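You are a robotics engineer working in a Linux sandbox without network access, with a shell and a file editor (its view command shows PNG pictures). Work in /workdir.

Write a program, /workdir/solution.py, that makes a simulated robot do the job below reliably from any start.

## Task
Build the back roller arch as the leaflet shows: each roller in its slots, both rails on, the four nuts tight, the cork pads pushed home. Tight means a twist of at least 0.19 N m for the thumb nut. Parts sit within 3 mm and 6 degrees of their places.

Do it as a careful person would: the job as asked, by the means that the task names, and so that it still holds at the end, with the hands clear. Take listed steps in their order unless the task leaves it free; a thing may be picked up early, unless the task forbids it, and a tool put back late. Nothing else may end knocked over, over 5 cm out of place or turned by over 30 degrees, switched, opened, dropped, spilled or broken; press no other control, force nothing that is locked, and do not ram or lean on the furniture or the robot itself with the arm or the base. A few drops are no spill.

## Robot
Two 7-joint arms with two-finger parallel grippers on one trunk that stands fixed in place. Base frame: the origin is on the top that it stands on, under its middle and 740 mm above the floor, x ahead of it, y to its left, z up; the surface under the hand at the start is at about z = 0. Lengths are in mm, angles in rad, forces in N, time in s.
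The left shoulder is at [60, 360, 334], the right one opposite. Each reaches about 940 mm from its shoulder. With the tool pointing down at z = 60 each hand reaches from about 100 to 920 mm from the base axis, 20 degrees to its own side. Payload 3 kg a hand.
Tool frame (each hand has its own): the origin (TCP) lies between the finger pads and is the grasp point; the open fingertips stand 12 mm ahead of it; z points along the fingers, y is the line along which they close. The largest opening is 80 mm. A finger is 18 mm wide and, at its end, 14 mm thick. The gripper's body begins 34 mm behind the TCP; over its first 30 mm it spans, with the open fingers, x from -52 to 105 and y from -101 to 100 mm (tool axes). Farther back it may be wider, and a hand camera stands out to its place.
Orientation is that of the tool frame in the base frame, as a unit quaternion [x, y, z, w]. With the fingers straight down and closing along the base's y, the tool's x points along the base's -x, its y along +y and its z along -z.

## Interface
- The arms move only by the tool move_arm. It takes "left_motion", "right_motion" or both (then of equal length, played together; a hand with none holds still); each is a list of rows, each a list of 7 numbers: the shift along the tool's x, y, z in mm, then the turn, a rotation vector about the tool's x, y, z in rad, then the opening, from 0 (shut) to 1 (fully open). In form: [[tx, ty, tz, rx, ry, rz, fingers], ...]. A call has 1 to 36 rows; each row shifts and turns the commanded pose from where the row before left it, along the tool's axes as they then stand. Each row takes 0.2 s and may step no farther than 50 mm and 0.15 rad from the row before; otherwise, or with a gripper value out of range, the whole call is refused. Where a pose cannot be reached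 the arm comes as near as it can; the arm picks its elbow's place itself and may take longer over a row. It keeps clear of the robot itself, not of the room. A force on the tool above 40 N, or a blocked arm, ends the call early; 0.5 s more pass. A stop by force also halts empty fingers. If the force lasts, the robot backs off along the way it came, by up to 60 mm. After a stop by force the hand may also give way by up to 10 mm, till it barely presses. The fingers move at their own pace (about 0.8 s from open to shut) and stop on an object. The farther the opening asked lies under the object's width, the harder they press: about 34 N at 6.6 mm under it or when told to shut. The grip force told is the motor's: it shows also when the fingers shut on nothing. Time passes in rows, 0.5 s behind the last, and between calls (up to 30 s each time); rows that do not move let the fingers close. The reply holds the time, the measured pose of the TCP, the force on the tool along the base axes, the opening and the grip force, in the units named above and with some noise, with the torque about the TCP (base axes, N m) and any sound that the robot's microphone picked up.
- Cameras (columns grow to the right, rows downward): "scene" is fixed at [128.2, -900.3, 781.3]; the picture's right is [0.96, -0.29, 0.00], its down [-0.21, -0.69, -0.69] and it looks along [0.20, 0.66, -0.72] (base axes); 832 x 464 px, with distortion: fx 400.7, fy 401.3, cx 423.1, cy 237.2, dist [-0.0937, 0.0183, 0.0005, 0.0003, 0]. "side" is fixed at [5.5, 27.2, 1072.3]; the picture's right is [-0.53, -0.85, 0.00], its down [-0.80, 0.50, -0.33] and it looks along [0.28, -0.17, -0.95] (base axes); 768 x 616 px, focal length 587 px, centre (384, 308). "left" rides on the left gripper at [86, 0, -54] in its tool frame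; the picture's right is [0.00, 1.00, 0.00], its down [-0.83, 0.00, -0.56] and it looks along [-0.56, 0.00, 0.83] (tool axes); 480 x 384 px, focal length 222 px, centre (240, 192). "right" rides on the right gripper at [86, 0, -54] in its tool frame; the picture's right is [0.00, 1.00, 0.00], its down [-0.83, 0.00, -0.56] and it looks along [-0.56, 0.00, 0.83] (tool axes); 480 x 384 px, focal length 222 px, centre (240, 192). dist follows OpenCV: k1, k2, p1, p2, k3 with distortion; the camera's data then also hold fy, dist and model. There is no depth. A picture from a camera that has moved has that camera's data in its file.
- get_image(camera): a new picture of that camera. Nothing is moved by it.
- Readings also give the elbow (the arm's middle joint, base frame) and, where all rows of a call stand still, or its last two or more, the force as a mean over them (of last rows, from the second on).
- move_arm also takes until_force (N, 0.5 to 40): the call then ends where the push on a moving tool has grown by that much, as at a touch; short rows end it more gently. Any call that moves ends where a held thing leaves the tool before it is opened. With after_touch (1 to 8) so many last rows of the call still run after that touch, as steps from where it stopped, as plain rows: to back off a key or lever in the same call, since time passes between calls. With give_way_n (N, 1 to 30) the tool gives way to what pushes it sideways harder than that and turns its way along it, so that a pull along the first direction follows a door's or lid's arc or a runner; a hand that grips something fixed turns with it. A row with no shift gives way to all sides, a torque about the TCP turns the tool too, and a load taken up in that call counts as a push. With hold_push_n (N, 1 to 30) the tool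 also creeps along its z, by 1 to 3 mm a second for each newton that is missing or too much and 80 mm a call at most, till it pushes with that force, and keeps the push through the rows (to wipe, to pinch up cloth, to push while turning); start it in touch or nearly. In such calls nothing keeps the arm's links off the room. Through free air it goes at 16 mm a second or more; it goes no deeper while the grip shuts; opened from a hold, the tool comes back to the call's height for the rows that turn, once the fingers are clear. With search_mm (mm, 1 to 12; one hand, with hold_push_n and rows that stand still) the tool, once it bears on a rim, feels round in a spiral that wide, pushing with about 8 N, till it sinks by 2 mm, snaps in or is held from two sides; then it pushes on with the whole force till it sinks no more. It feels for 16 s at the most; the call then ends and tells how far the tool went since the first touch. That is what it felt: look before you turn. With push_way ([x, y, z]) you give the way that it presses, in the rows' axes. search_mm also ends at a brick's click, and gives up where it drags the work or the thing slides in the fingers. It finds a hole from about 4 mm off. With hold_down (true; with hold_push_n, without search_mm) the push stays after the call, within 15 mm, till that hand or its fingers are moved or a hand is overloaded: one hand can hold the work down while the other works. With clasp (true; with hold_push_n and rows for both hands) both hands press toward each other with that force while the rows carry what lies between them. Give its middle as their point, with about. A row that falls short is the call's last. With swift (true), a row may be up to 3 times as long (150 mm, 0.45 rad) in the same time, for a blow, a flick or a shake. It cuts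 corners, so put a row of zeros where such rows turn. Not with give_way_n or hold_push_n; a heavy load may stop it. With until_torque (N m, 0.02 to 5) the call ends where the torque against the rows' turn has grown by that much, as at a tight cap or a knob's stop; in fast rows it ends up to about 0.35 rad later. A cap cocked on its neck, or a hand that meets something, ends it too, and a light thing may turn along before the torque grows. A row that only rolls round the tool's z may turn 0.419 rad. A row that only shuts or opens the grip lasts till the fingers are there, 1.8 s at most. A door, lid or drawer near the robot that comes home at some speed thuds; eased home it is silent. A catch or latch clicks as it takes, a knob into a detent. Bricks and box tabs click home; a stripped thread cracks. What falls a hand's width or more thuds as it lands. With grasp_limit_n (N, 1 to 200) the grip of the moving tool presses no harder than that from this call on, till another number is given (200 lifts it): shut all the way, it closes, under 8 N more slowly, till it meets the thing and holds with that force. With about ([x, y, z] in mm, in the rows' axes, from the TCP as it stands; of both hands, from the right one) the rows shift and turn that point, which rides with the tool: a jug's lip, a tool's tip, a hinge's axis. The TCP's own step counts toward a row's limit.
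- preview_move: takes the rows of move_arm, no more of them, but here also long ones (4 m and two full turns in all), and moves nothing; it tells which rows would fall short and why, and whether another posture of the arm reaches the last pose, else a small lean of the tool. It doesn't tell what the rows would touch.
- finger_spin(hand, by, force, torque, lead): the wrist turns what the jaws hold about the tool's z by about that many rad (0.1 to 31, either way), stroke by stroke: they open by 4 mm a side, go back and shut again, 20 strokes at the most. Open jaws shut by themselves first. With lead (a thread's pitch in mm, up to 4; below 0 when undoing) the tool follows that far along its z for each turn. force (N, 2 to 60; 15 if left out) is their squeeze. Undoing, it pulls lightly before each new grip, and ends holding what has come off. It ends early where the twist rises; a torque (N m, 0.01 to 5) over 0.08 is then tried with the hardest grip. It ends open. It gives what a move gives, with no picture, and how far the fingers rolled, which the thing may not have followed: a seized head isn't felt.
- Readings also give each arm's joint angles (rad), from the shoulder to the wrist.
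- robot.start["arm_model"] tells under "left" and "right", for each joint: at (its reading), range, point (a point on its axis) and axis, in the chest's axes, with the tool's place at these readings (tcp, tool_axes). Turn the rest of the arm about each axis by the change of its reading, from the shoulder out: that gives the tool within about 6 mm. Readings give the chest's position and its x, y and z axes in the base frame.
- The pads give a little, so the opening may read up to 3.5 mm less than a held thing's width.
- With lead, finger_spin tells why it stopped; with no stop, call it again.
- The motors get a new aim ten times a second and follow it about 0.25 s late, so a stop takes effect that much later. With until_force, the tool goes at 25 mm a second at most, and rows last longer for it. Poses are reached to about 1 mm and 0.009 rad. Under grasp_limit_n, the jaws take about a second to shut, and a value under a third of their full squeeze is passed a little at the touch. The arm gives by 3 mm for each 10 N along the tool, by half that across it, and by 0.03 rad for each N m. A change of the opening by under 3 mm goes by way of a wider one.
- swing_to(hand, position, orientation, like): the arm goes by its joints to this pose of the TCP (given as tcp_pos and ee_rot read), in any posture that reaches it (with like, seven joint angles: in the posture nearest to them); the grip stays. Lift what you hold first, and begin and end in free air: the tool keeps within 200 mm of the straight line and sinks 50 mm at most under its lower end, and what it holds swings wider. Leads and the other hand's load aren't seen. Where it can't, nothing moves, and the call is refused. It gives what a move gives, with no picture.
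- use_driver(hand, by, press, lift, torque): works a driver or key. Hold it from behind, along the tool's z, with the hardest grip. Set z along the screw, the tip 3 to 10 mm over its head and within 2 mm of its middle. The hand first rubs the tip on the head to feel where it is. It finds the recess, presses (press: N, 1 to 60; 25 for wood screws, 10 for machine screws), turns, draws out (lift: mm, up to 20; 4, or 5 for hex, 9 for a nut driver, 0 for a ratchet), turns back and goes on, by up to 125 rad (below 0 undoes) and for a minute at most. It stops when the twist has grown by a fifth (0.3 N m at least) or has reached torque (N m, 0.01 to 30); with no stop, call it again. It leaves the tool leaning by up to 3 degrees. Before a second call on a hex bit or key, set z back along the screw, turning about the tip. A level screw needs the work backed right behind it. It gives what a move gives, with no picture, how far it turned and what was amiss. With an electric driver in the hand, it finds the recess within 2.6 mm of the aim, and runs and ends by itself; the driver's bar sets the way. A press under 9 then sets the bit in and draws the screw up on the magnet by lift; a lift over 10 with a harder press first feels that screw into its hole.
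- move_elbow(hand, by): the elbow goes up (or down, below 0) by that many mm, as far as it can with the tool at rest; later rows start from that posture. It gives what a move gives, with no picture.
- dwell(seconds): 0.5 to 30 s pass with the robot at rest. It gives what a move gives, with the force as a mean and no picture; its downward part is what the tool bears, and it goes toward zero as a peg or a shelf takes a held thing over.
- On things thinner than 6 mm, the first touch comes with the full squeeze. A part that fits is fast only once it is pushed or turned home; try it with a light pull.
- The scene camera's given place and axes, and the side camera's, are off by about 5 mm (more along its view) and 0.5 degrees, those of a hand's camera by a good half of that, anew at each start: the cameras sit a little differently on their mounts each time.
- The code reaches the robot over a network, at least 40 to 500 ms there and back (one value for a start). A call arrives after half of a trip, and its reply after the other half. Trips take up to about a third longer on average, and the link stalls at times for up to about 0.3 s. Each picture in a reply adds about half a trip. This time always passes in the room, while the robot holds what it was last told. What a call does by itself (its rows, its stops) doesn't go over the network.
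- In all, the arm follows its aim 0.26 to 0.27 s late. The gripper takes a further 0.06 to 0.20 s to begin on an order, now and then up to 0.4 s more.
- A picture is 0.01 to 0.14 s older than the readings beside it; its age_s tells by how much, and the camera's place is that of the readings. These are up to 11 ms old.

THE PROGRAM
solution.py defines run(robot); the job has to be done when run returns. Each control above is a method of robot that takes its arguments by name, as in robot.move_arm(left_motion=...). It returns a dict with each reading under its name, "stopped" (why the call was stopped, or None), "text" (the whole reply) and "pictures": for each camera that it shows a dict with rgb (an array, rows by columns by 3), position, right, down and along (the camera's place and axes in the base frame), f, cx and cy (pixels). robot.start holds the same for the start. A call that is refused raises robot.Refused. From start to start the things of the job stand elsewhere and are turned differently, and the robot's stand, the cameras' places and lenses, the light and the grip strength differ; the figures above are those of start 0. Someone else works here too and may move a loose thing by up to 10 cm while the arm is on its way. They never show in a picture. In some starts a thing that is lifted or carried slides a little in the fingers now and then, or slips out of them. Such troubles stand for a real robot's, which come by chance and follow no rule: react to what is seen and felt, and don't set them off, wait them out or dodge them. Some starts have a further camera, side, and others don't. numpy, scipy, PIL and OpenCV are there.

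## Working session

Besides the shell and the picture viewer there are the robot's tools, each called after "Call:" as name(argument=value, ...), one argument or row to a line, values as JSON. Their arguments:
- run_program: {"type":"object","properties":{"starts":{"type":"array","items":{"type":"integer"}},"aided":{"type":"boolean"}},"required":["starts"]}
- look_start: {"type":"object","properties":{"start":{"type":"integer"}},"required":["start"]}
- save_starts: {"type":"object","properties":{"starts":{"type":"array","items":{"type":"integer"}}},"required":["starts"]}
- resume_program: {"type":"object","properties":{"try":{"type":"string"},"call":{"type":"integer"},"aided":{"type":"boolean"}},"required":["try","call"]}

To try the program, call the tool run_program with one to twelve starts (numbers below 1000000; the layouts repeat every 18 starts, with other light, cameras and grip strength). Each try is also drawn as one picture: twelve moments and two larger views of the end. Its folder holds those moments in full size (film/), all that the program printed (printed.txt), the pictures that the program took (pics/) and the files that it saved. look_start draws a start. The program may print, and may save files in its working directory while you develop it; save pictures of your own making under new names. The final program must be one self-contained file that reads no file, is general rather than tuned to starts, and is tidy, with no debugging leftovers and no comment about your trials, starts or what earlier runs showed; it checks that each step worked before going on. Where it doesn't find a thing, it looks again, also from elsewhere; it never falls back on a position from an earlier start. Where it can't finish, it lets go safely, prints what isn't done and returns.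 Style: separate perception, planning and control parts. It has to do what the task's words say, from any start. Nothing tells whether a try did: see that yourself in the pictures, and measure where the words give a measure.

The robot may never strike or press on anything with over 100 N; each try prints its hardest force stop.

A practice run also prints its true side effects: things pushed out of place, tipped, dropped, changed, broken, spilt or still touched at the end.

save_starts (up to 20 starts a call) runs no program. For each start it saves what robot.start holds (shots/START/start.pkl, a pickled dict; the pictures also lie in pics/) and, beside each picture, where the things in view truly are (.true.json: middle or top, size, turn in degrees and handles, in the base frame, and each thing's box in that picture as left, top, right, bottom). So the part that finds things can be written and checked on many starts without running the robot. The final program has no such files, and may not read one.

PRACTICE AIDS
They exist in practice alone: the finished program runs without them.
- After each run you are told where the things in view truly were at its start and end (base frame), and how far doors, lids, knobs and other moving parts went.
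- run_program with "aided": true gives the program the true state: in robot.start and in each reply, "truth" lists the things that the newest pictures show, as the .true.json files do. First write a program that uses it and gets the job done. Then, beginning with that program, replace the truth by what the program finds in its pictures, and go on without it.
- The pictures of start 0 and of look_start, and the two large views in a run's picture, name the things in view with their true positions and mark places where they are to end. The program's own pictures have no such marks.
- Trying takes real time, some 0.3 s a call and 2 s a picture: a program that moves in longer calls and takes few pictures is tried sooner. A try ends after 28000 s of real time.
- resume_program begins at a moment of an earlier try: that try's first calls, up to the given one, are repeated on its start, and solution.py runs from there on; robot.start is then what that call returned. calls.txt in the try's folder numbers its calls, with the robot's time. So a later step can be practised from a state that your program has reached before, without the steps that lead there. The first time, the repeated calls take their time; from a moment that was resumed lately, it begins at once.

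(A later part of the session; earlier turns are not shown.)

```bash
cd /workdir; cat src/70_skills.py
```

```text
# ======================================================================================
# The job: single moves with a part
# ======================================================================================

SLIDES = [np.array((x, 0, z, 0, 0, 0)) for x in both_ways(5, 11) for z in (0, 6)]
SAGS = [np.array((0, 0, z, 0, pitch, 0)) for z in (0, 6, 12) for pitch in both_ways(0, 6, 13, 22)]
PROBES = 2 * [(0, 0)] + [radius * turn(z=first + yaw)[:2, 0] for radius, first in ((1.2, 0), (1.6, 45), (2.2, 0))
                         for yaw in (0, 180, 90, 270)]
SNUG, TIGHT, EARLY_TURNING, MOST_TURNING = 0.15, 0.2, 28.0, 80.0


class Fitter:
    """Carries out planned moves and checks each. One that fails raises a Setback, with the hand in free air."""

    def __init__(self, rig):
        self.rig, self.scene, self.failures = rig, rig.scene, {side: [] for side in SIDES}
        self.slack_nuts = 0

    def planner(self, body, seats=()):
        return PartPlanner(self.scene, self.rig.arms, self.failures, body, seats)

    def fail(self, reach, reason):
        self.failures[reach.side].append(reach.tool)
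        raise Setback(reason)

    def go(self, reach, tool, joints):
        """Makes room for a reach and travels to one of its ends."""
        self.rig.make_room(reach.side)
        try:
            arrived = self.rig.travel(reach.side, tool, joints)
        except Bump:
            self.failures[reach.side] += 2 * [reach.tool]
            raise
        if not arrived:
            self.fail(reach, 'an arm found no way')

    def sight(self, side, body):
        """Measures a lying part from close by. Gives the correction of its pose."""
        before, view = body.pose, self.rig.view(side)
        if body in self.scene.bodies and not self.scene.remeasure(body, [view]):
            self.scene.lose(body)
        if self.scene.lost or difference(before, body.pose)[0] > 5:
            raise Setback('something has been moved')
        if body.kind is NUT:
            body.pose = pose(body.pose[:3, 3], before[:3, :3])
        return body.pose @ inverse(before)

    def shove(self, plan):
        """Slides a thing along the table, pushed by the shut fingertips or pinched between them."""
        hand, body = self.rig.hands[plan.start.side], plan.body
        hand.open_to(plan.start.opening)
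        self.go(plan.start, raised(plan.start.tool), plan.start.raised)
        correction = self.sight(hand.side, body)
        start = correction @ plan.start.tool
        way = correction[:3, :3] @ (plan.way + RUN_UP * unit(plan.way))
        done = hand.move(raised(start)) and hand.creep(start)
        if done:
            hand.open_to(0)
            done = hand.creep(shift(*way) @ start, force=30 if body is self.scene.frame else 16)
            hand.open_to(plan.start.opening)
        gone = max(0, dot(hand.tool[:3, 3] - start[:3, 3], unit(way)) - RUN_UP)
        body.pose = shift(*gone * unit(way)) @ body.pose
        hand.move(shift(*-min(gone, 3) * unit(way)) @ hand.aim)
        hand.move(raised(hand.aim), step=15)
        self.scene.lose(body)
        if not done and gone < 20:
            self.fail(plan.start, f'a {body.kind.name} could not be slid along')

    def pick(self, body, reach):
        """Grips a lying part and lifts it."""
        hand = self.rig.hands[reach.side]
        hand.open_to(reach.opening)
        self.go(reach, backed(reach.tool), reach.backed)
        tool, upright = self.sight(hand.side, body) @ reach.tool, not body.has_fallen
        there = (hand.move(backed(tool, 25), step=10) and hand.creep(backed(tool, 0), force=4)
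                 and hand.creep(tool, force=4, speed=20))
        if there:
            hand.open_to(0)
        if not there or not is_held(body.kind, inverse(tool) @ body.pose, hand.gap):
            hand.withdraw(reach.opening)
            self.scene.lose(body)
            self.fail(reach, f'a {body.kind.name} could not be gripped')
        self.rig.take(hand.side, body, hand.tool)
        gap, lifted = hand.gap, hand.creep(raised(tool), force=5 if body.kind is NUT else 12)
        hand.rest(1 if lifted else 4)
        self.rig.check_load()
        # The fingers close further on a pad that has slid down till they only hold its rounded top.
        if not lifted or (body.kind is PAD and upright and hand.gap < gap - 1):
            hand.creep(tool)
            self.let_go(reach.opening)
            self.scene.lose(body)
            self.fail(reach, f'a {body.kind.name} could not be lifted')

    def let_go(self, opening):
        hand, self.rig.load = self.rig.hands[self.rig.load.side], None
        hand.withdraw(opening)

    def measure_load(self, views):
        """Measures how the part lies in the fingers, since it may have slid or turned."""
        side, body, in_hand = self.rig.load
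        tool = next(view.tool for view in views if view.camera is self.scene.cameras[side])
        leeway, nudges = {NUT: (NUT_IN_HAND, SAGS), RAIL: (RAIL_IN_HAND, SAGS)}.get(body.kind, (IN_HAND, SAGS + SLIDES))
        if body.kind is RAIL and len(views) > 1:
            flat_on_pads = np.eye(6)[3] * (45 - (np.degrees(np.arctan2(in_hand[2, 1], in_hand[1, 1])) + 45) % 90)
            leeway, nudges = RAIL_WATCHED, SAGS + SLIDES + [flat_on_pads]
        if self.scene.remeasure(body, views, leeway, tool, nudges):
            # A nut's height is known better from the table that it lay on, unless it has clearly slid.
            if body.kind is not NUT or difference(tool @ in_hand, body.pose)[0] > 1.8:
                self.rig.take(side, body, tool)

    def tool_for(self, place, like):
        """The tool pose that brings the carried part to a place, as much like a given one as the part allows."""
        _, body, in_hand = self.rig.load
        turns = [flip.pose for flip in FLIPS]
        if body.kind.spin_axis is not None:
            turns = [flip @ turn(*spin * np.eye(3)[body.kind.spin_axis]) for flip in turns for spin in range(360)]
        return max((place @ twist @ inverse(in_hand) for twist in turns),
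                   key=lambda tool: np.trace(tool[:3, :3].T @ like[:3, :3]))

    def lay_down(self, reach, place):
        """Sets the carried part down on the table."""
        hand, body = self.rig.hands[reach.side], self.rig.load.body
        self.go(reach, raised(reach.tool), reach.raised)
        self.measure_load([self.rig.view(hand.side)])
        tool = self.tool_for(place, reach.tool)
        if hand.move(shift(z=40) @ tool, step=20) and hand.creep(shift(z=6) @ tool, force=4):
            hand.creep(shift(z=-2) @ tool, force=3, speed=8)
        self.rig.check_load()
        self.let_go(reach.opening)
        touched_early, body.pose = body.pose[2, 3] > place[2, 3] + 3, place
        if touched_early:
            self.scene.lose(body)

    def hand_over(self, plan):
        """Passes the carried part to the other hand."""
        giver, taker, body = self.rig.hands[plan.give.side], self.rig.hands[plan.take.side], plan.body
        opening, away = HANDLING[body.kind].opening + 8, shift(z=-STAND_OFF)
        self.go(plan.give, plan.give.tool, plan.give.joints)
        taker.open_to(opening)
        if not self.rig.travel(taker.side, plan.take.tool @ away, plan.take.backed):
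            self.fail(plan.take, 'an arm found no way')
        self.measure_load(self.rig.glance(body.middle))
        tool = body.pose @ inverse(plan.place) @ plan.take.tool
        there = taker.move(tool @ shift(z=-45), step=10) and taker.creep(tool, force=4, speed=20)
        if there:
            taker.open_to(0)
        taken = there and is_held(body.kind, inverse(tool) @ body.pose, taker.gap)
        if taken:
            self.rig.take(taker.side, body, tool)
        emptied = giver if taken else taker
        emptied.open_to(opening)
        emptied.move(emptied.aim @ away, step=10)
        self.rig.check_load()
        if not taken:
            self.fail(plan.take, f'a {body.kind.name} could not be handed over')

    def watch_rail(self, side):
        """Views of the carried rail's nearer end by the other hand, since the fingers hide it from their own."""
        rail, watcher, views = self.rig.load.body, OTHER[side], []
        ends = apply(rail.pose, [(x, 0, 0) for x in both_ways(STUD_X - 10)])
        end = min(ends, key=lambda point: length(point - self.rig.arms[watcher].shoulder))
        for distance in (170, 190, 260, 330):
            if len(views) < 2:
                views += self.rig.look(watcher, end, distance, views, slants=(30, 45, 60))
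        return views

    def is_as_planned(self, reach, seat):
        """Whether the frame and the part in the fingers are still about as they were when a reach was planned."""
        place = shift(z=HANDLING[self.rig.load.body.kind].drop) @ self.scene.frame.pose @ seat
        return np.all(np.less(difference(self.tool_for(place, reach.tool), reach.tool), (8, 5)))

    def aim_at_seat(self, reach, seat):
        """Measures the frame and the part over it. Gives the tool pose that has the part on its seat."""
        views = self.watch_rail(reach.side) if self.rig.load.body.kind is RAIL else []
        views.append(self.rig.view(reach.side))
        self.measure_load(views)
        self.scene.remeasure(self.scene.frame, views)
        return self.tool_for(self.scene.frame.pose @ seat, reach.tool)

    def come_to_seat(self, reach, seat):
        """Brings the carried part over its seat and checks that all is still as planned."""
        hand, frame, high = self.rig.hands[reach.side], self.scene.frame, raised(raised(reach.tool))
        posture = self.rig.planner(hand.side).posture(high, reach.raised, within=0.7, pull=3)
        self.go(reach, *((high, posture[0]) if posture and posture[1] < 5 else (raised(reach.tool), reach.raised)))
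        view = self.rig.view(hand.side)
        self.measure_load([view])
        if not (self.scene.remeasure(frame, [view])
                or self.scene.find_frame_again(self.rig.look_around(frame.middle, (330, 330)))):
            raise Setback('the frame is not where it was')
        if not self.is_as_planned(reach, seat) or difference(view.tool, hand.tool)[0] > 5:
            raise Setback('the frame or the part in the fingers has shifted')

    def is_caught(self, seat):
        """Whether the lowered part has gone far enough in; a rail, which can tip, has to be looked at for that."""
        body, place = self.rig.load.body, self.scene.frame.pose @ seat
        if body.kind is RAIL and body.pose[2, 3] - place[2, 3] < HANDLING[RAIL].caught:
            self.measure_load(self.rig.glance(body.middle))
        ends = [(x, 0, 0) for x in both_ways(STUD_X if body.kind is RAIL else 0)]
        heights = (apply(body.pose, ends) - apply(place, ends))[:, 2]
        note('  lowered', heights, self.rig.hands[self.rig.load.side].stopped)  # dev
        return heights.mean() < HANDLING[body.kind].caught and heights.max() < HANDLING[body.kind].caught + 1.5

    def lower_onto_seat(self, reach, seat):
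        """Lowers the carried part into its slots or onto its studs or pegs, feeling for them if need be."""
        hand, body = self.rig.hands[reach.side], self.rig.load.body
        handling, home = HANDLING[body.kind], self.tool_for(self.scene.frame.pose @ seat, reach.tool)
        hand.move(shift(z=handling.clear + 10) @ home, step=20)
        for count, probe in enumerate(PROBES):
            if count in (0, 1, 6, 10) or body.kind is RAIL:
                home = self.aim_at_seat(reach, seat)
            goal = shift(*(self.scene.frame.pose @ seat)[:3, :2] @ probe) @ home
            if not self.is_as_planned(reach, seat) or not hand.move(shift(z=handling.clear) @ goal, step=10):
                break
            hand.creep(shift(z=handling.drop - 0.5) @ goal, force=8, speed=10)
            self.rig.check_load()
            if self.is_caught(seat):
                return
            hand.creep(shift(z=handling.clear + 6) @ goal, force=12)
        hand.move(raised(hand.aim), step=15)
        self.fail(reach, f'a {body.kind.name} would not go onto its seat')

    def regrip_nut(self, hand, first, rise=0):
        """Opens the fingers, rolls back to the pose at which a stroke begins and shuts them; True if on the nut."""
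        hand.open_to(HANDLING[NUT].release)
        rolled = (heading(inverse(first) @ hand.aim) + 60) % 360 - 60
        hand.play(hand.rows_to(shift(z=4) @ first @ turn(z=rolled)) + hand.roll_rows(-np.radians(rolled))
                  + hand.rows_to(shift(z=rise) @ first))
        hand.open_to(0)
        return abs(hand.gap - HANDLING[NUT].width) < 3

    def screw(self, hand, stud):
        """Runs the nut between the fingers down its stud and tightens it; True if the twist showed it tight."""
        back, on = self.rig.planner(hand.side).free_roll(hand.joints, 0)
        back, self.rig.load = max(back, min(on, 2) - 4), None
        stroke = np.clip(on - back, 0.4, 4)
        first = shift(*stud[:2, 3], SCREWING_HEIGHT) @ turn(z=heading(hand.aim @ DOWN) - np.degrees(back)) @ DOWN
        snug, turned = False, 0.0
        # As long as the nut stands high, the fingers can keep farther from the rail's slope.
        while not snug and turned < MOST_TURNING and self.regrip_nut(hand, first, rise=2 * (turned < EARLY_TURNING)):
            snug, turned = hand.roll_until(stroke, SNUG, step=0.26), turned + stroke
        tight = snug and any(self.regrip_nut(hand, first) and hand.roll_until(min(stroke, 1.4), TIGHT, step=step)
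                             for step in (0.04, 0.08, 0.2, 0.401))
        # A stop lets the hand spring back a little, so the last stroke runs on until the fingers slip.
        if snug and self.regrip_nut(hand, first):
            hand.play(hand.roll_rows(min(stroke, 1.2), step=0.401))
        note('  screwed', turned, (back, on), snug, tight, hand.read('gripper_force'))  # dev
        hand.withdraw(HANDLING[NUT].release)
        return tight

    def screw_again(self, reach, stud):
        """Goes back to a nut that is on its stud but not yet down or tight."""
        hand = self.rig.hands[reach.side]
        hand.open_to(HANDLING[NUT].release)
        self.go(reach, backed(reach.tool), reach.backed)
        if hand.creep(reach.tool):
            return self.screw(hand, stud)
        hand.withdraw(HANDLING[NUT].release)
        return False

    def press_home(self, body, seat):
        """Presses a part down with the shut fingertips. Gives how high it then stands over its seat."""
        place = self.scene.frame.pose @ seat
        outwards = 4 * np.sign(seat[1, 3]) if body.kind is RAIL else 0
        reach = self.planner(body).press(place @ shift(0, outwards, body.kind.corners[:, 2].max()))
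        if not reach:
            return np.inf
        hand = self.rig.hands[reach.side]
        hand.open_to(0)
        self.go(reach, raised(reach.tool), reach.raised)
        if hand.move(shift(z=25) @ reach.tool, step=15) and hand.creep(shift(z=9) @ reach.tool):
            hand.creep(shift(z=-12) @ reach.tool, force=26 if body.kind is PAD else 10, speed=8)
        height = hand.tool[2, 3] - reach.tool[2, 3]
        note('  pressed', height, hand.read('force'))  # dev
        hand.move(raised(reach.tool), step=15)
        return height

    def offset(self, body, seat):
        """How far in mm and degrees a part is off a seat."""
        place, axis = self.scene.frame.pose @ seat, body.kind.spin_axis
        if axis is not None:
            return difference(place, body.pose)[0], angle(place[:3, axis], body.pose[:3, axis])
        ends = [(x, 0, 0) for x in both_ways(0.8 * body.kind.radius)]
        return length(apply(body.pose, ends) - apply(place, ends)).max(), difference(place, body.pose)[1]

    def seat_error(self, body, seat, views):
        """How far the views show a part to be off a seat."""
        place = self.scene.frame.pose @ seat
        body.pose, body.seat = place, None
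        seen = self.scene.remeasure(body, views, ON_SEAT, place, [np.eye(6)[2] * z for z in (5, 10, 17)])
        return self.offset(body, seat) if seen else (np.inf, np.inf)

    def confirm(self, body, seat):
        """Whether a part is seen on its seat. It is lost if it isn't seen near there at all."""
        for again in (False, True):
            middle = apply(self.scene.frame.pose @ seat, body.kind.middle)
            views = self.rig.look_around(middle, (200, 200, 240), slants=(30, 45)) if again else self.rig.glance(middle)
            self.scene.remeasure(self.scene.frame, views)
            error = self.seat_error(body, seat, views)
            note('  seat error', error)  # dev
            if np.all(np.less(error, (2.5, 4) if again else (1.8, 3))):
                return True
        if np.isinf(error[0]):
            self.scene.lose(body)
        return False

    def build_in(self, reach, seat):
        """Fits the carried part to its seat."""
        body, fast = self.rig.load.body, True
        self.come_to_seat(reach, seat)
        self.lower_onto_seat(reach, seat)
        if body.kind is NUT:
            fast = self.screw(self.rig.hands[reach.side], self.scene.frame.pose @ seat)
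        else:
            self.let_go(HANDLING[body.kind].release)
        body.pose = self.scene.frame.pose @ seat
        for attempt in range(1 if body.kind in ROLLERS else 3):
            if body.kind is PAD or (attempt and body.kind is RAIL):
                self.press_home(body, seat)
            elif attempt:
                fast = self.screw_again(reach, self.scene.frame.pose @ seat)
            if self.confirm(body, seat) and (fast or attempt == 2):
                body.pose, body.seat = self.scene.frame.pose @ seat, seat
                self.slack_nuts += not fast
                return
            if body not in self.scene.bodies or self.offset(body, seat)[1] > (6 if body.kind is NUT else 2.5):
                break
        self.fail(reach, f'a {body.kind.name} does not sit right')

    def transfer(self, plan):
        """Picks a part up, puts it somewhere, or both. One that is laid down after a mishap is looked at anew."""
        if plan.pick:
            self.pick(plan.body, plan.pick)
        if plan.seat is not None:
            self.build_in(plan.put, plan.seat)
        elif plan.put:
            self.lay_down(plan.put, plan.place)
            if not plan.pick:
                self.scene.lose(plan.body)

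    def carry_out(self, plan):
        {Transfer: self.transfer, Shove: self.shove, Handover: self.hand_over}[type(plan)](plan)

    def give_up_load(self):
        """Lowers a part that is still in hand until something bears it, and lets it go."""
        side, body, in_hand = self.rig.load
        hand = self.rig.hands[side]
        hand.creep(shift(z=-body.cloud[:, 2].min() - 2) @ hand.aim, force=3, speed=20)
        self.let_go(opening_for(body.kind, inverse(in_hand)))
```

```bash
cd /workdir; sed -n '/^class Room/,$p' src/40_perception.py
```

```text
class Room:
    """The table top and whatever stands on it that has no model: a map of heights, carved by the views.

    Beyond the table's far edge there is taken to be a wall, from which a sill may jut out.
    """
    CELL, TALL, SILL = 6.0, 700.0, 28.0

    def __init__(self, views, bodies):
        sweep = Sweep(views, WHOLE_TABLE, bodies, self.CELL)
        x, y = np.meshgrid(sweep.xs, sweep.ys, indexing='ij')
        self.grid, ground = np.dstack([x, y]), sweep.layer('table', 0)
        taken = np.zeros(ground.shape, bool)
        for body in bodies:
            taken[self.cells(body.cloud)] = True
        taken = ndimage.binary_dilation(taken, iterations=2)
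        labels = ndimage.label(broad(ground > 0.5, 5))[0]
        sizes = np.bincount(labels[labels > 0], minlength=1)
        table = sizes[labels] > sizes.max() / 5
        nearest, farthest = x.min(0, where=table, initial=1e4), x.max(0, where=table, initial=0)
        self.beyond = x > np.percentile(farthest[farthest > farthest.max() - 70], 20)
        self.on_table = ((x > np.percentile(nearest, 20) + 20) & ~self.beyond
                         & (y > np.median(y.min(1, where=table, initial=0)) + 20))
        strange = ((ground < 0.08) | ((ground < 0.25) & (x > 500))) & self.on_table & ~taken
        bulky = broad(ndimage.binary_closing(broad(strange, 3), iterations=3) | strange, 5)
        self.heights = np.maximum(self.carve(sweep, bulky, table), 15 * broad(strange, 2))
        self.heights[self.beyond] = self.TALL
        self.bare = ndimage.binary_erosion(((ground > 0.4) | taken) & self.on_table, iterations=2)
        self.leeway = self.CELL * ndimage.distance_transform_edt(self.beyond | self.on_table & (self.heights == 0))

    def cells(self, points):
        cells = np.round((points[..., :2] - self.grid[0, 0]) / self.CELL).astype(int)
        return tuple(np.moveaxis(np.clip(cells, 0, np.array(self.grid.shape[:2]) - 1), -1, 0))

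    def carve(self, sweep, standing, table):
        """Each cell's column rises until a view sees the table or a known thing through it."""
        heights = np.zeros(standing.shape)
        for z in (20, 40, 60, 80, 100, 130, 170):
            heights[standing] = z
            for (view, _), (shown, cover, depth) in zip(sweep.views, sweep.warps('table', z)):
                below = view.eye[:2] + (self.grid - view.eye[:2]) * view.eye[2] / max(view.eye[2] - z, 1)
                through = (depth > 30) & (cover < min(z, 90)) & ((cover > 0) | (shown > 0.9) & table[self.cells(below)])
                standing = standing & ~broad(through, 3)
        heights[standing] = np.clip(lid(self.grid[standing, 0]), 200, self.TALL)
        return ndimage.grey_closing(heights, 7) * (heights > 0)

    def explain(self, body):
        """Takes a body that was found later off the map."""
        taken = np.zeros(self.heights.shape, bool)
        taken[self.cells(body.cloud)] = True
        self.heights[ndimage.binary_dilation(taken, iterations=3) & (self.heights < 70)] = 0
        vars(self).pop('cloud', None)

    def is_on_table(self, points):
        return self.on_table[self.cells(points)].all()

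    def is_free(self, points):
        return not self.heights[self.cells(points)].any()

    def is_bare(self, points):
        return self.bare[self.cells(points)].all()

    def hazards(self, points):
        """From 0 to 1, how easily a part that fell from each point could hit a strange thing or leave the table."""
        return np.maximum(0, 1 - self.leeway[self.cells(points)] / 150)

    @cached_property
    def cloud(self):
        """Points on the tops and sides of the map's things. Those that are tall may overhang a little."""
        low = (self.heights > 0) & (self.heights < self.TALL)
        points = [np.c_[self.grid[low], self.heights[low]]]
        for z in (*range(6, 130, 8), *range(130, int(self.TALL), 20)):
            solid = (self.heights > z) | ndimage.maximum_filter(low & (self.heights > z), 5 if z > 40 else 1)
            faces = solid & ~ndimage.minimum_filter(solid, 3)
            jutting = self.grid[faces & self.beyond & (z > 90)] - (self.SILL, 0)
            points += [np.c_[wall, np.full(len(wall), z)] for wall in (self.grid[faces], jutting)]
        return np.vstack(points)


def lid(x):
    """How high anything is taken to stand at most, so far ahead of the robot."""
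    return np.interp(x, (440, 660, 680), (100, 400, 900))


def unseen_room():
    """The lid as a cloud of points, to keep above until the table has been seen."""
    grid = np.mgrid[-100:900:20, -1100:900:20].reshape(2, -1).T
    return np.c_[grid, lid(grid[:, 0])]


class Scene:
    """What is known of the table and of the things on it."""
    COUNTS = {LEAFLET: 1, RAIL: 2, BALL: 2, SMOOTH: 2, RACKS[0]: 1, RACKS[1]: 1, PAD: 2, RIDGED: 3, NUT: 4}

    def __init__(self):
        self.cameras = {side: Camera() for side in SIDES}
        self.bodies, self.lost, self.false_traces, self.frame, self.room = [], [], [], None, None

    def others(self, *bodies):
        return [body for body in self.bodies if body not in bodies]

    def loose(self, kind):
        return [body for body in self.bodies if body.kind is kind and body.seat is None]

    def lies_on_frame(self, body):
        return np.all(np.abs(apply(inverse(self.frame.pose), body.middle)[:2]) < FRAME.corners.max(0)[:2])

    def free_seats(self, kind):
        return [seat for seat in STEPS[kind] if not any(body.seat is seat for body in self.bodies)]

    def next_kind(self):
        """The kind of part that the leaflet has next; None once all are built in."""
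        return next((kind for kind in STEPS if self.free_seats(kind)), None)

    def missing(self, kind):
        return self.COUNTS[kind] - sum(body.kind is kind for body in self.bodies)

    def clouds(self, *without):
        return [self.room.cloud if self.room else unseen_room()] + [body.cloud for body in self.others(*without)]

    def move_frame(self, place):
        self.frame.pose = place
        for body in self.bodies:
            if body.seat is not None:
                body.pose = place @ body.seat

    def spot_frame(self, views):
        """Finds the frame roughly, by its colour alone; True if it is there."""
        for score, guess in Sweep(views, WHOLE_TABLE, []).guesses(FRAME, FRAME.rest, 1):
            if score > 0.4:
                self.frame = Body(FRAME, guess)
                self.bodies = [self.frame]
                return True
        return False

    def add(self, body):
        self.bodies.append(body)
        self.room.explain(body)

    def rating(self, body, views):
        """How sure the views make it that a body is what it is taken for."""
        return quality(fit(body.kind, body.pose, nearest_views(views, body.middle), self.others(body)))

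    def add_upright(self, kind, views, area=WHOLE_TABLE, rivals=()):
        """Adds the missing things of a kind that stand on the table the right way up.

        Such a thing takes the place of any rivals that fit clearly worse there.
        """
        for found in search(kind, views, self.others(*rivals), self.missing(kind), area):
            ousted = [rival for rival in rivals if overlap(found.body, rival) or overlap(rival, found.body)]
            if (self.missing(kind) and self.room.is_on_table(found.body.middle)
                    and all(self.rating(rival, views) < 0.85 * quality(found) for rival in ousted)):
                note('found', found.body, quality(found), found.spread, versus(found.body, views), 'ousts', ousted)  # dev
                self.bodies = self.others(*ousted)
                self.add(found.body)

    def sort_out(self, views):
        """Searches for what is missing among the things of its colour, for one of which it may have been taken."""
        for _ in range(3):
            before = list(self.bodies)
            for kind in filter(self.missing, self.COUNTS):
                rivals = [body for body in self.others(self.frame, *self.loose(kind))
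                          if body.seat is None and body.kind.colour == kind.colour]
                self.add_upright(kind, views)
                if rivals and self.missing(kind):
                    self.add_upright(kind, views, rivals=rivals)
            if self.bodies == before:
                break

    def traces(self, kind, views, area):
        """A few points at which a missing part may lie, the likeliest first."""
        ranked, spots = [], []
        for score, guess in sum(dict(stray_guesses(kind, views, self.bodies, area, 24, 6)).values(), []):
            spot = Body(kind, guess).middle
            if self.room.is_on_table(spot):
                ranked.append((score - 0.25 * sum(length(spot - old) < 50 for old in self.false_traces), spot))
        for score, spot in sorted(ranked, key=lambda pair: -pair[0]):
            if score > 0.1 and all(length((spot - other)[:2]) > 40 + kind.radius / 2 for other in spots):
                if len(spots) < 2: note('  trace', kind.name, spot, score)  # dev
                spots.append(spot)
        return spots[:2]

    def add_stray(self, kind, views, spot):
        """Adds a part that lies near a spot in any way; False if there is none. Clutter may look like one."""
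        found = fit_stray(kind, views, self.bodies, spot)
        if found: note('stray', found.body, 'tilt', angle(found.body.pose[:3, 2], UP), 'q%.2f' % quality(found), 's%.1f' % found.spread, versus(found.body, views))  # dev
        if found and found.spread < 2 and quality(found) > (SURE if self.room.is_bare(found.body.middle) else CERTAIN):
            self.add(found.body)
            return True
        self.false_traces.append(spot)
        return False

    def map_all(self, views):
        """Finds the table, the things on it, and what is left over then."""
        self.room = Room(views, self.bodies)
        for kind in self.COUNTS:
            self.add_upright(kind, views)
        self.sort_out(views)
        self.room = Room(views, self.bodies)

    def lose(self, body):
        """Notes that a body has to be searched for around its last place."""
        if body in self.bodies:
            note('lost', body)  # dev
            self.lost.append(body)
            self.bodies = [self.frame, *self.others(self.frame, body)]
            self.move_frame(self.frame.pose)

    def notice_gaps(self, view, *without):
        """Loses the things in whose place the view shows the bare table."""
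        for body in self.others(self.frame, *without):
            if body.seat is None and body.kind is not LEAFLET and length(body.middle - view.eye) < 400:
                if (colour_share(body, 'table', [view], self.others(body)) or 0) > 0.6:
                    self.lose(body)

    def check(self, bodies, views):
        """Measures again those of these lying things that the views show, and loses any that aren't there."""
        for body in bodies:
            near = nearest_views(views, body.middle)
            if body.seat is None and near and (not self.remeasure(body, near) or any(
                    other.kind is body.kind and overlap(body, other) for other in self.others(body))):
                self.lose(body)

    def remeasure(self, body, views, leeway=ON_TABLE, about=None, nudges=()):
        """Corrects a body's pose; False if the views don't show it there. Nudges are twists to further guesses."""
        found = fit(body.kind, body.pose, views, self.others(body), leeway, about, reach=7)
        if nudges and agreement(found) < 0.72:
            guesses = [about @ twisted(nudge) @ inverse(about) @ body.pose for nudge in nudges]
            nudged = max((fit(body.kind, guess, views, self.others(body), leeway, about, reach=7) for guess in guesses),
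                         key=agreement)
            note('  nudged', agreement(found), agreement(nudged))  # dev
            if agreement(nudged) > agreement(found) + 0.08 and nudged.share > 0.5 and quality(nudged) > SURE:
                found = nudged
        note('  fit', found.body, 'moved', difference(body.pose, found.body.pose), 'sh', found.share, 'sup', found.support, 'col', found.colour, 'spr', found.spread, versus(found.body, views))  # dev
        as_expected = np.all(np.less(difference(body.pose, found.body.pose), (2.5, 2.5)))
        if quality(found) < (LIKELY if as_expected else SURE):
            return False
        body.pose = found.body.pose
        self.move_frame(self.frame.pose)
        return True

    def find_frame_again(self, views):
        """Finds the frame near its last place, with all that is built into it; True if it is there."""
        old, standing = self.frame.pose, [body for body in self.others(self.frame) if body.seat is None]
        built_in = [apply(body.seat, piece)
                    for body in self.others(self.frame, *standing) for piece in body.kind.pieces]
        whole = Kind('arch', 'any part', FRAME.pieces + built_in)
        sweep = Sweep(views, area_around(old[:3, 3], 380), [])
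        guesses = [guess @ turn(z=yaw + 180 * (difference(old, guess)[1] > 90))
                   for _, guess in sweep.guesses(whole, whole.rest, 3) for yaw in (0, -4, 4)]
        found = max((fit(whole, guess, views, standing, reach=9) for guess in [old, *guesses]), key=quality)
        note('  frame again', found.body, found.support, found.colour)  # dev
        if quality(found) > SURE:
            self.move_frame(found.body.pose)
        return self.remeasure(self.frame, views)
```

```bash
cd /workdir; cat src/60_control.py
```

```text
# ======================================================================================
# Control
# ======================================================================================

class Link:
    """The calls to the robot, and its newest readings."""

    def __init__(self, robot):
        self.robot, self.readings = robot, robot.start

    def call(self, name, **arguments):
        """Runs one control; False if it was refused."""
        try:
            self.readings = getattr(self.robot, name)(**arguments)
        except self.robot.Refused as refusal:
            note('REFUSED', name, refusal)  # dev
            return False
        return True


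class Hand:
    """Drives one arm and its gripper. It keeps track of the commanded pose, from which rows are counted."""

    def __init__(self, link, side):
        self.link, self.side = link, side
        self.aim, self.opening = self.tool, min(self.gap, WIDEST)

    def read(self, name):
        return np.array(self.link.readings[f'{self.side}_{name}'], float)

    @property
    def tool(self):
        return pose(self.read('tcp_pos'), Rotation.from_quat(self.read('ee_rot')).as_matrix())

    @property
    def joints(self):
        return self.read('joint angles')

    @property
    def gap(self):
        return float(self.read('finger_gap'))

    @property
    def stopped(self):
        return bool(self.link.readings['stopped'])

    def row(self, step=(0, 0, 0), rotation=(0, 0, 0)):
        return [*map(float, step), *map(float, rotation), self.opening / WIDEST]

    def row_to(self, target):
        """One row to a pose. The robot rounds shifts to 0.1 mm, so the aim follows the rounded row."""
        step, rotation = apply(inverse(self.aim), target[:3, 3]).round(1), rotation_between(self.aim, target)
        self.aim = pose(apply(self.aim, step), target[:3, :3])
        return self.row(step, rotation.round(6))

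    def rows_to(self, target, step=40.0, turn_step=8.0):
        """The rows of a straight move."""
        start, count = self.aim, int(max(np.divide(difference(self.aim, target), (step, turn_step)))) + 1
        return [self.row_to(between(start, target, (i + 1) / count)) for i in range(count)]

    def play(self, rows, **options):
        """Runs rows; True if they ran to their end."""
        for first in range(0, len(rows), 36):
            done = self.link.call('move_arm', **{f'{self.side}_motion': rows[first:first + 36]}, **options)
            if not done or self.stopped or 'reach' in self.link.readings['text']:
                self.aim = self.tool
                return False
        return True

    def move(self, target, step=40.0, **options):
        """Goes straight to a pose; True if it got there."""
        return self.play(self.rows_to(target, step), **options)

    def creep(self, target, force=5.0, speed=25.0):
        """Goes slowly straight to a pose; False if the tool met something on the way."""
        start, way = self.aim, target[:3, 3] - self.aim[:3, 3]
        if self.move(target, step=speed / 5, until_force=force):
            return True
        self.aim = between(start, target, dot(self.tool[:3, 3] - start[:3, 3], unit(way)) / max(length(way), 1))
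        return False

    def follow(self, tools):
        """Goes through a series of poses; True if it got to the last."""
        return self.play([row for tool in tools for row in self.rows_to(tool)])

    def roll_rows(self, roll, step=0.31):
        """The rows that roll the tool by so many rad about its z."""
        count = int(abs(roll) / step) + 1
        return [self.row_to(self.aim @ turn(z=np.degrees(roll / count))) for _ in range(count)]

    def roll_until(self, roll, torque, step):
        """Rolls the tool about its z; True if it was stopped because the twist grew by so many N m."""
        return (not self.play(self.roll_rows(roll, step), until_torque=torque)
                and 'torque' in str(self.link.readings['stopped']))

    def rest(self, rows=1):
        self.play([self.row()] * rows)

    def open_to(self, opening):
        if opening != self.opening:
            self.opening = opening
            self.rest()

    def withdraw(self, opening):
        """Opens the fingers and takes them away from what was between them."""
        self.open_to(opening)
        start = self.aim
        self.play(self.rows_to(backed(start, 0), step=6) + self.rows_to(backed(start), step=15))

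    def swing(self, target, joints):
        """Goes by the joints to a pose, in the given posture; False if the robot declines."""
        done = self.link.call('swing_to', hand=self.side, position=target[:3, 3].tolist(), like=joints.tolist(),
                              orientation=Rotation.from_matrix(target[:3, :3]).as_quat().tolist())
        if done:
            self.aim = self.tool if self.stopped else target
        return done

    def picture(self):
        """A picture from this hand's camera, once the arm has settled."""
        self.rest()
        return self.link.robot.get_image(camera=self.side)['pictures'][self.side]


class Setback(Exception):
    """A move didn't work out as planned."""


class Bump(Setback):
    """An arm has met something where nothing was known to be."""


Load = namedtuple('Load', 'side body in_hand')


class Rig:
    """Both arms at work in the scene: they travel round the things and each other, carry a part and take views."""

    def __init__(self, robot, scene):
        self.link, self.scene, self.load = Link(robot), scene, None
        self.hands = {side: Hand(self.link, side) for side in SIDES}
        self.arms = {side: Arm(robot.start['arm_model'][side], robot.start['chest position']) for side in SIDES}
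        self.random = np.random.default_rng(0)

    def take(self, side, body, tool):
        """Notes that a hand, at this pose, holds a body as that lies now."""
        self.load = Load(side, body, inverse(tool) @ body.pose)

    def check_load(self):
        """Keeps the carried part's pose up to date, and notices when it has left the fingers."""
        if self.load:
            side, body, in_hand = self.load
            body.pose = self.hands[side].tool @ in_hand
            if not is_held(body.kind, in_hand, self.hands[side].gap):
                self.hands[side].rest(3)
            if self.hands[side].gap < 3:
                self.load = None
                self.scene.lose(body)
                raise Setback(f'a {body.kind.name} slipped out of the fingers')

    def planner(self, side):
        carried = [self.load.body] if self.load and self.load.side == side else []
        return ArmPlanner(self.arms[side], self.hands[side].joints, Obstacles(self.scene.clouds(*carried)),
                          self.arms[OTHER[side]], self.hands[OTHER[side]].joints)

    def bulk(self, side):
        """Points in a tool's frame that its load may take up; a rail can tip between the fingers."""
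        if not self.load or self.load.side != side:
            return np.zeros((0, 3))
        kind = self.load.body.kind
        points = np.vstack([apply(turn(y=pitch) @ self.load.in_hand, kind.sparse)
                            for pitch in ((0, -6, 6) if kind is RAIL else (0,))])
        return points[thinned(points, 8)]

    def travel(self, side, tool, joints):
        """Brings a hand to a pose in a given posture; False if no way was found."""
        hand, arm = self.hands[side], self.arms[side]
        for _ in range(3):
            path = route(self.planner(side), joints, hand.gap, self.bulk(side), self.scene.room, self.random)
            if path is None:
                note('no route', side, tool)  # dev
                return False
            for posture in path:
                target = tool if posture is joints else arm.tool(posture)
                if not hand.swing(target, posture):
                    leg = np.linspace(hand.joints, posture, 2 + int(np.abs(posture - hand.joints).max() / 0.1))
                    hand.follow([*arm.tool(leg[1:-1]), target])
                if hand.stopped:
                    self.check_load()
                    raise Bump('an arm was stopped on its way')
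                self.check_load()
                if difference(hand.tool, target)[0] > 5 or np.abs(hand.joints - posture).max() > 0.8:
                    break
            else:
                return True
        return False

    def park(self, side):
        return (np.abs(PARKED - self.hands[side].joints).max() < 0.25
                or self.travel(side, self.arms[side].tool(PARKED), PARKED))

    def make_room(self, side):
        """Takes the other arm out of this one's way."""
        if not self.park(OTHER[side]):
            self.park(side)
            self.park(OTHER[side])

    def view(self, side):
        hand, arm, other = self.hands[side], self.arms[side], self.arms[OTHER[side]]
        picture = hand.picture()
        balls = np.vstack([POLE, arm.base, arm.balls(hand.joints)[arm.part_of_ball < 5],
                           other.base, other.balls(self.hands[OTHER[side]].joints)])
        view = View(self.scene.cameras[side], picture, hand.read('tcp_pos'), hand.gap, balls)
        view.truth = picture.get('truth')  # dev
        self.check_load()
        self.scene.notice_gaps(view, self.load and self.load.body)
        return view

    def look(self, side, target, distance, unlike=(), slants=(0, 22, 40)):
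        """A list with a view of the target that differs from those given; empty if the hand can't get one."""
        viewpoints = self.planner(side).viewpoints(np.asarray(target, float), distance, self.hands[side].gap,
                                                   [view.tool for view in unlike], slants)
        return next(([self.view(side)] for tool, joints in viewpoints[:3] if self.travel(side, tool, joints)), [])

    def glance(self, target):
        """Views from those hands that are near a target already."""
        return [self.view(side) for side in SIDES if length(self.hands[side].tool[:3, 3] - target) < 400]

    def look_around(self, target, distances, views=(), slants=(0, 22, 40)):
        """Adds views of a target from several sides, by the empty hand or else by the one that is placed better."""
        views, fresh, loaded = list(views), [], self.load and self.load.side
        awkward = {side: abs(length(target[:2] - self.arms[side].shoulder[:2]) - 420) for side in SIDES}
        for side in sorted(SIDES, key=lambda side: (side == loaded, awkward[side])):
            if not fresh:
                if OTHER[side] != loaded:
                    self.make_room(side)
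                for distance in distances:
                    fresh += self.look(side, target, distance, views + fresh, slants)
        return views + fresh
```

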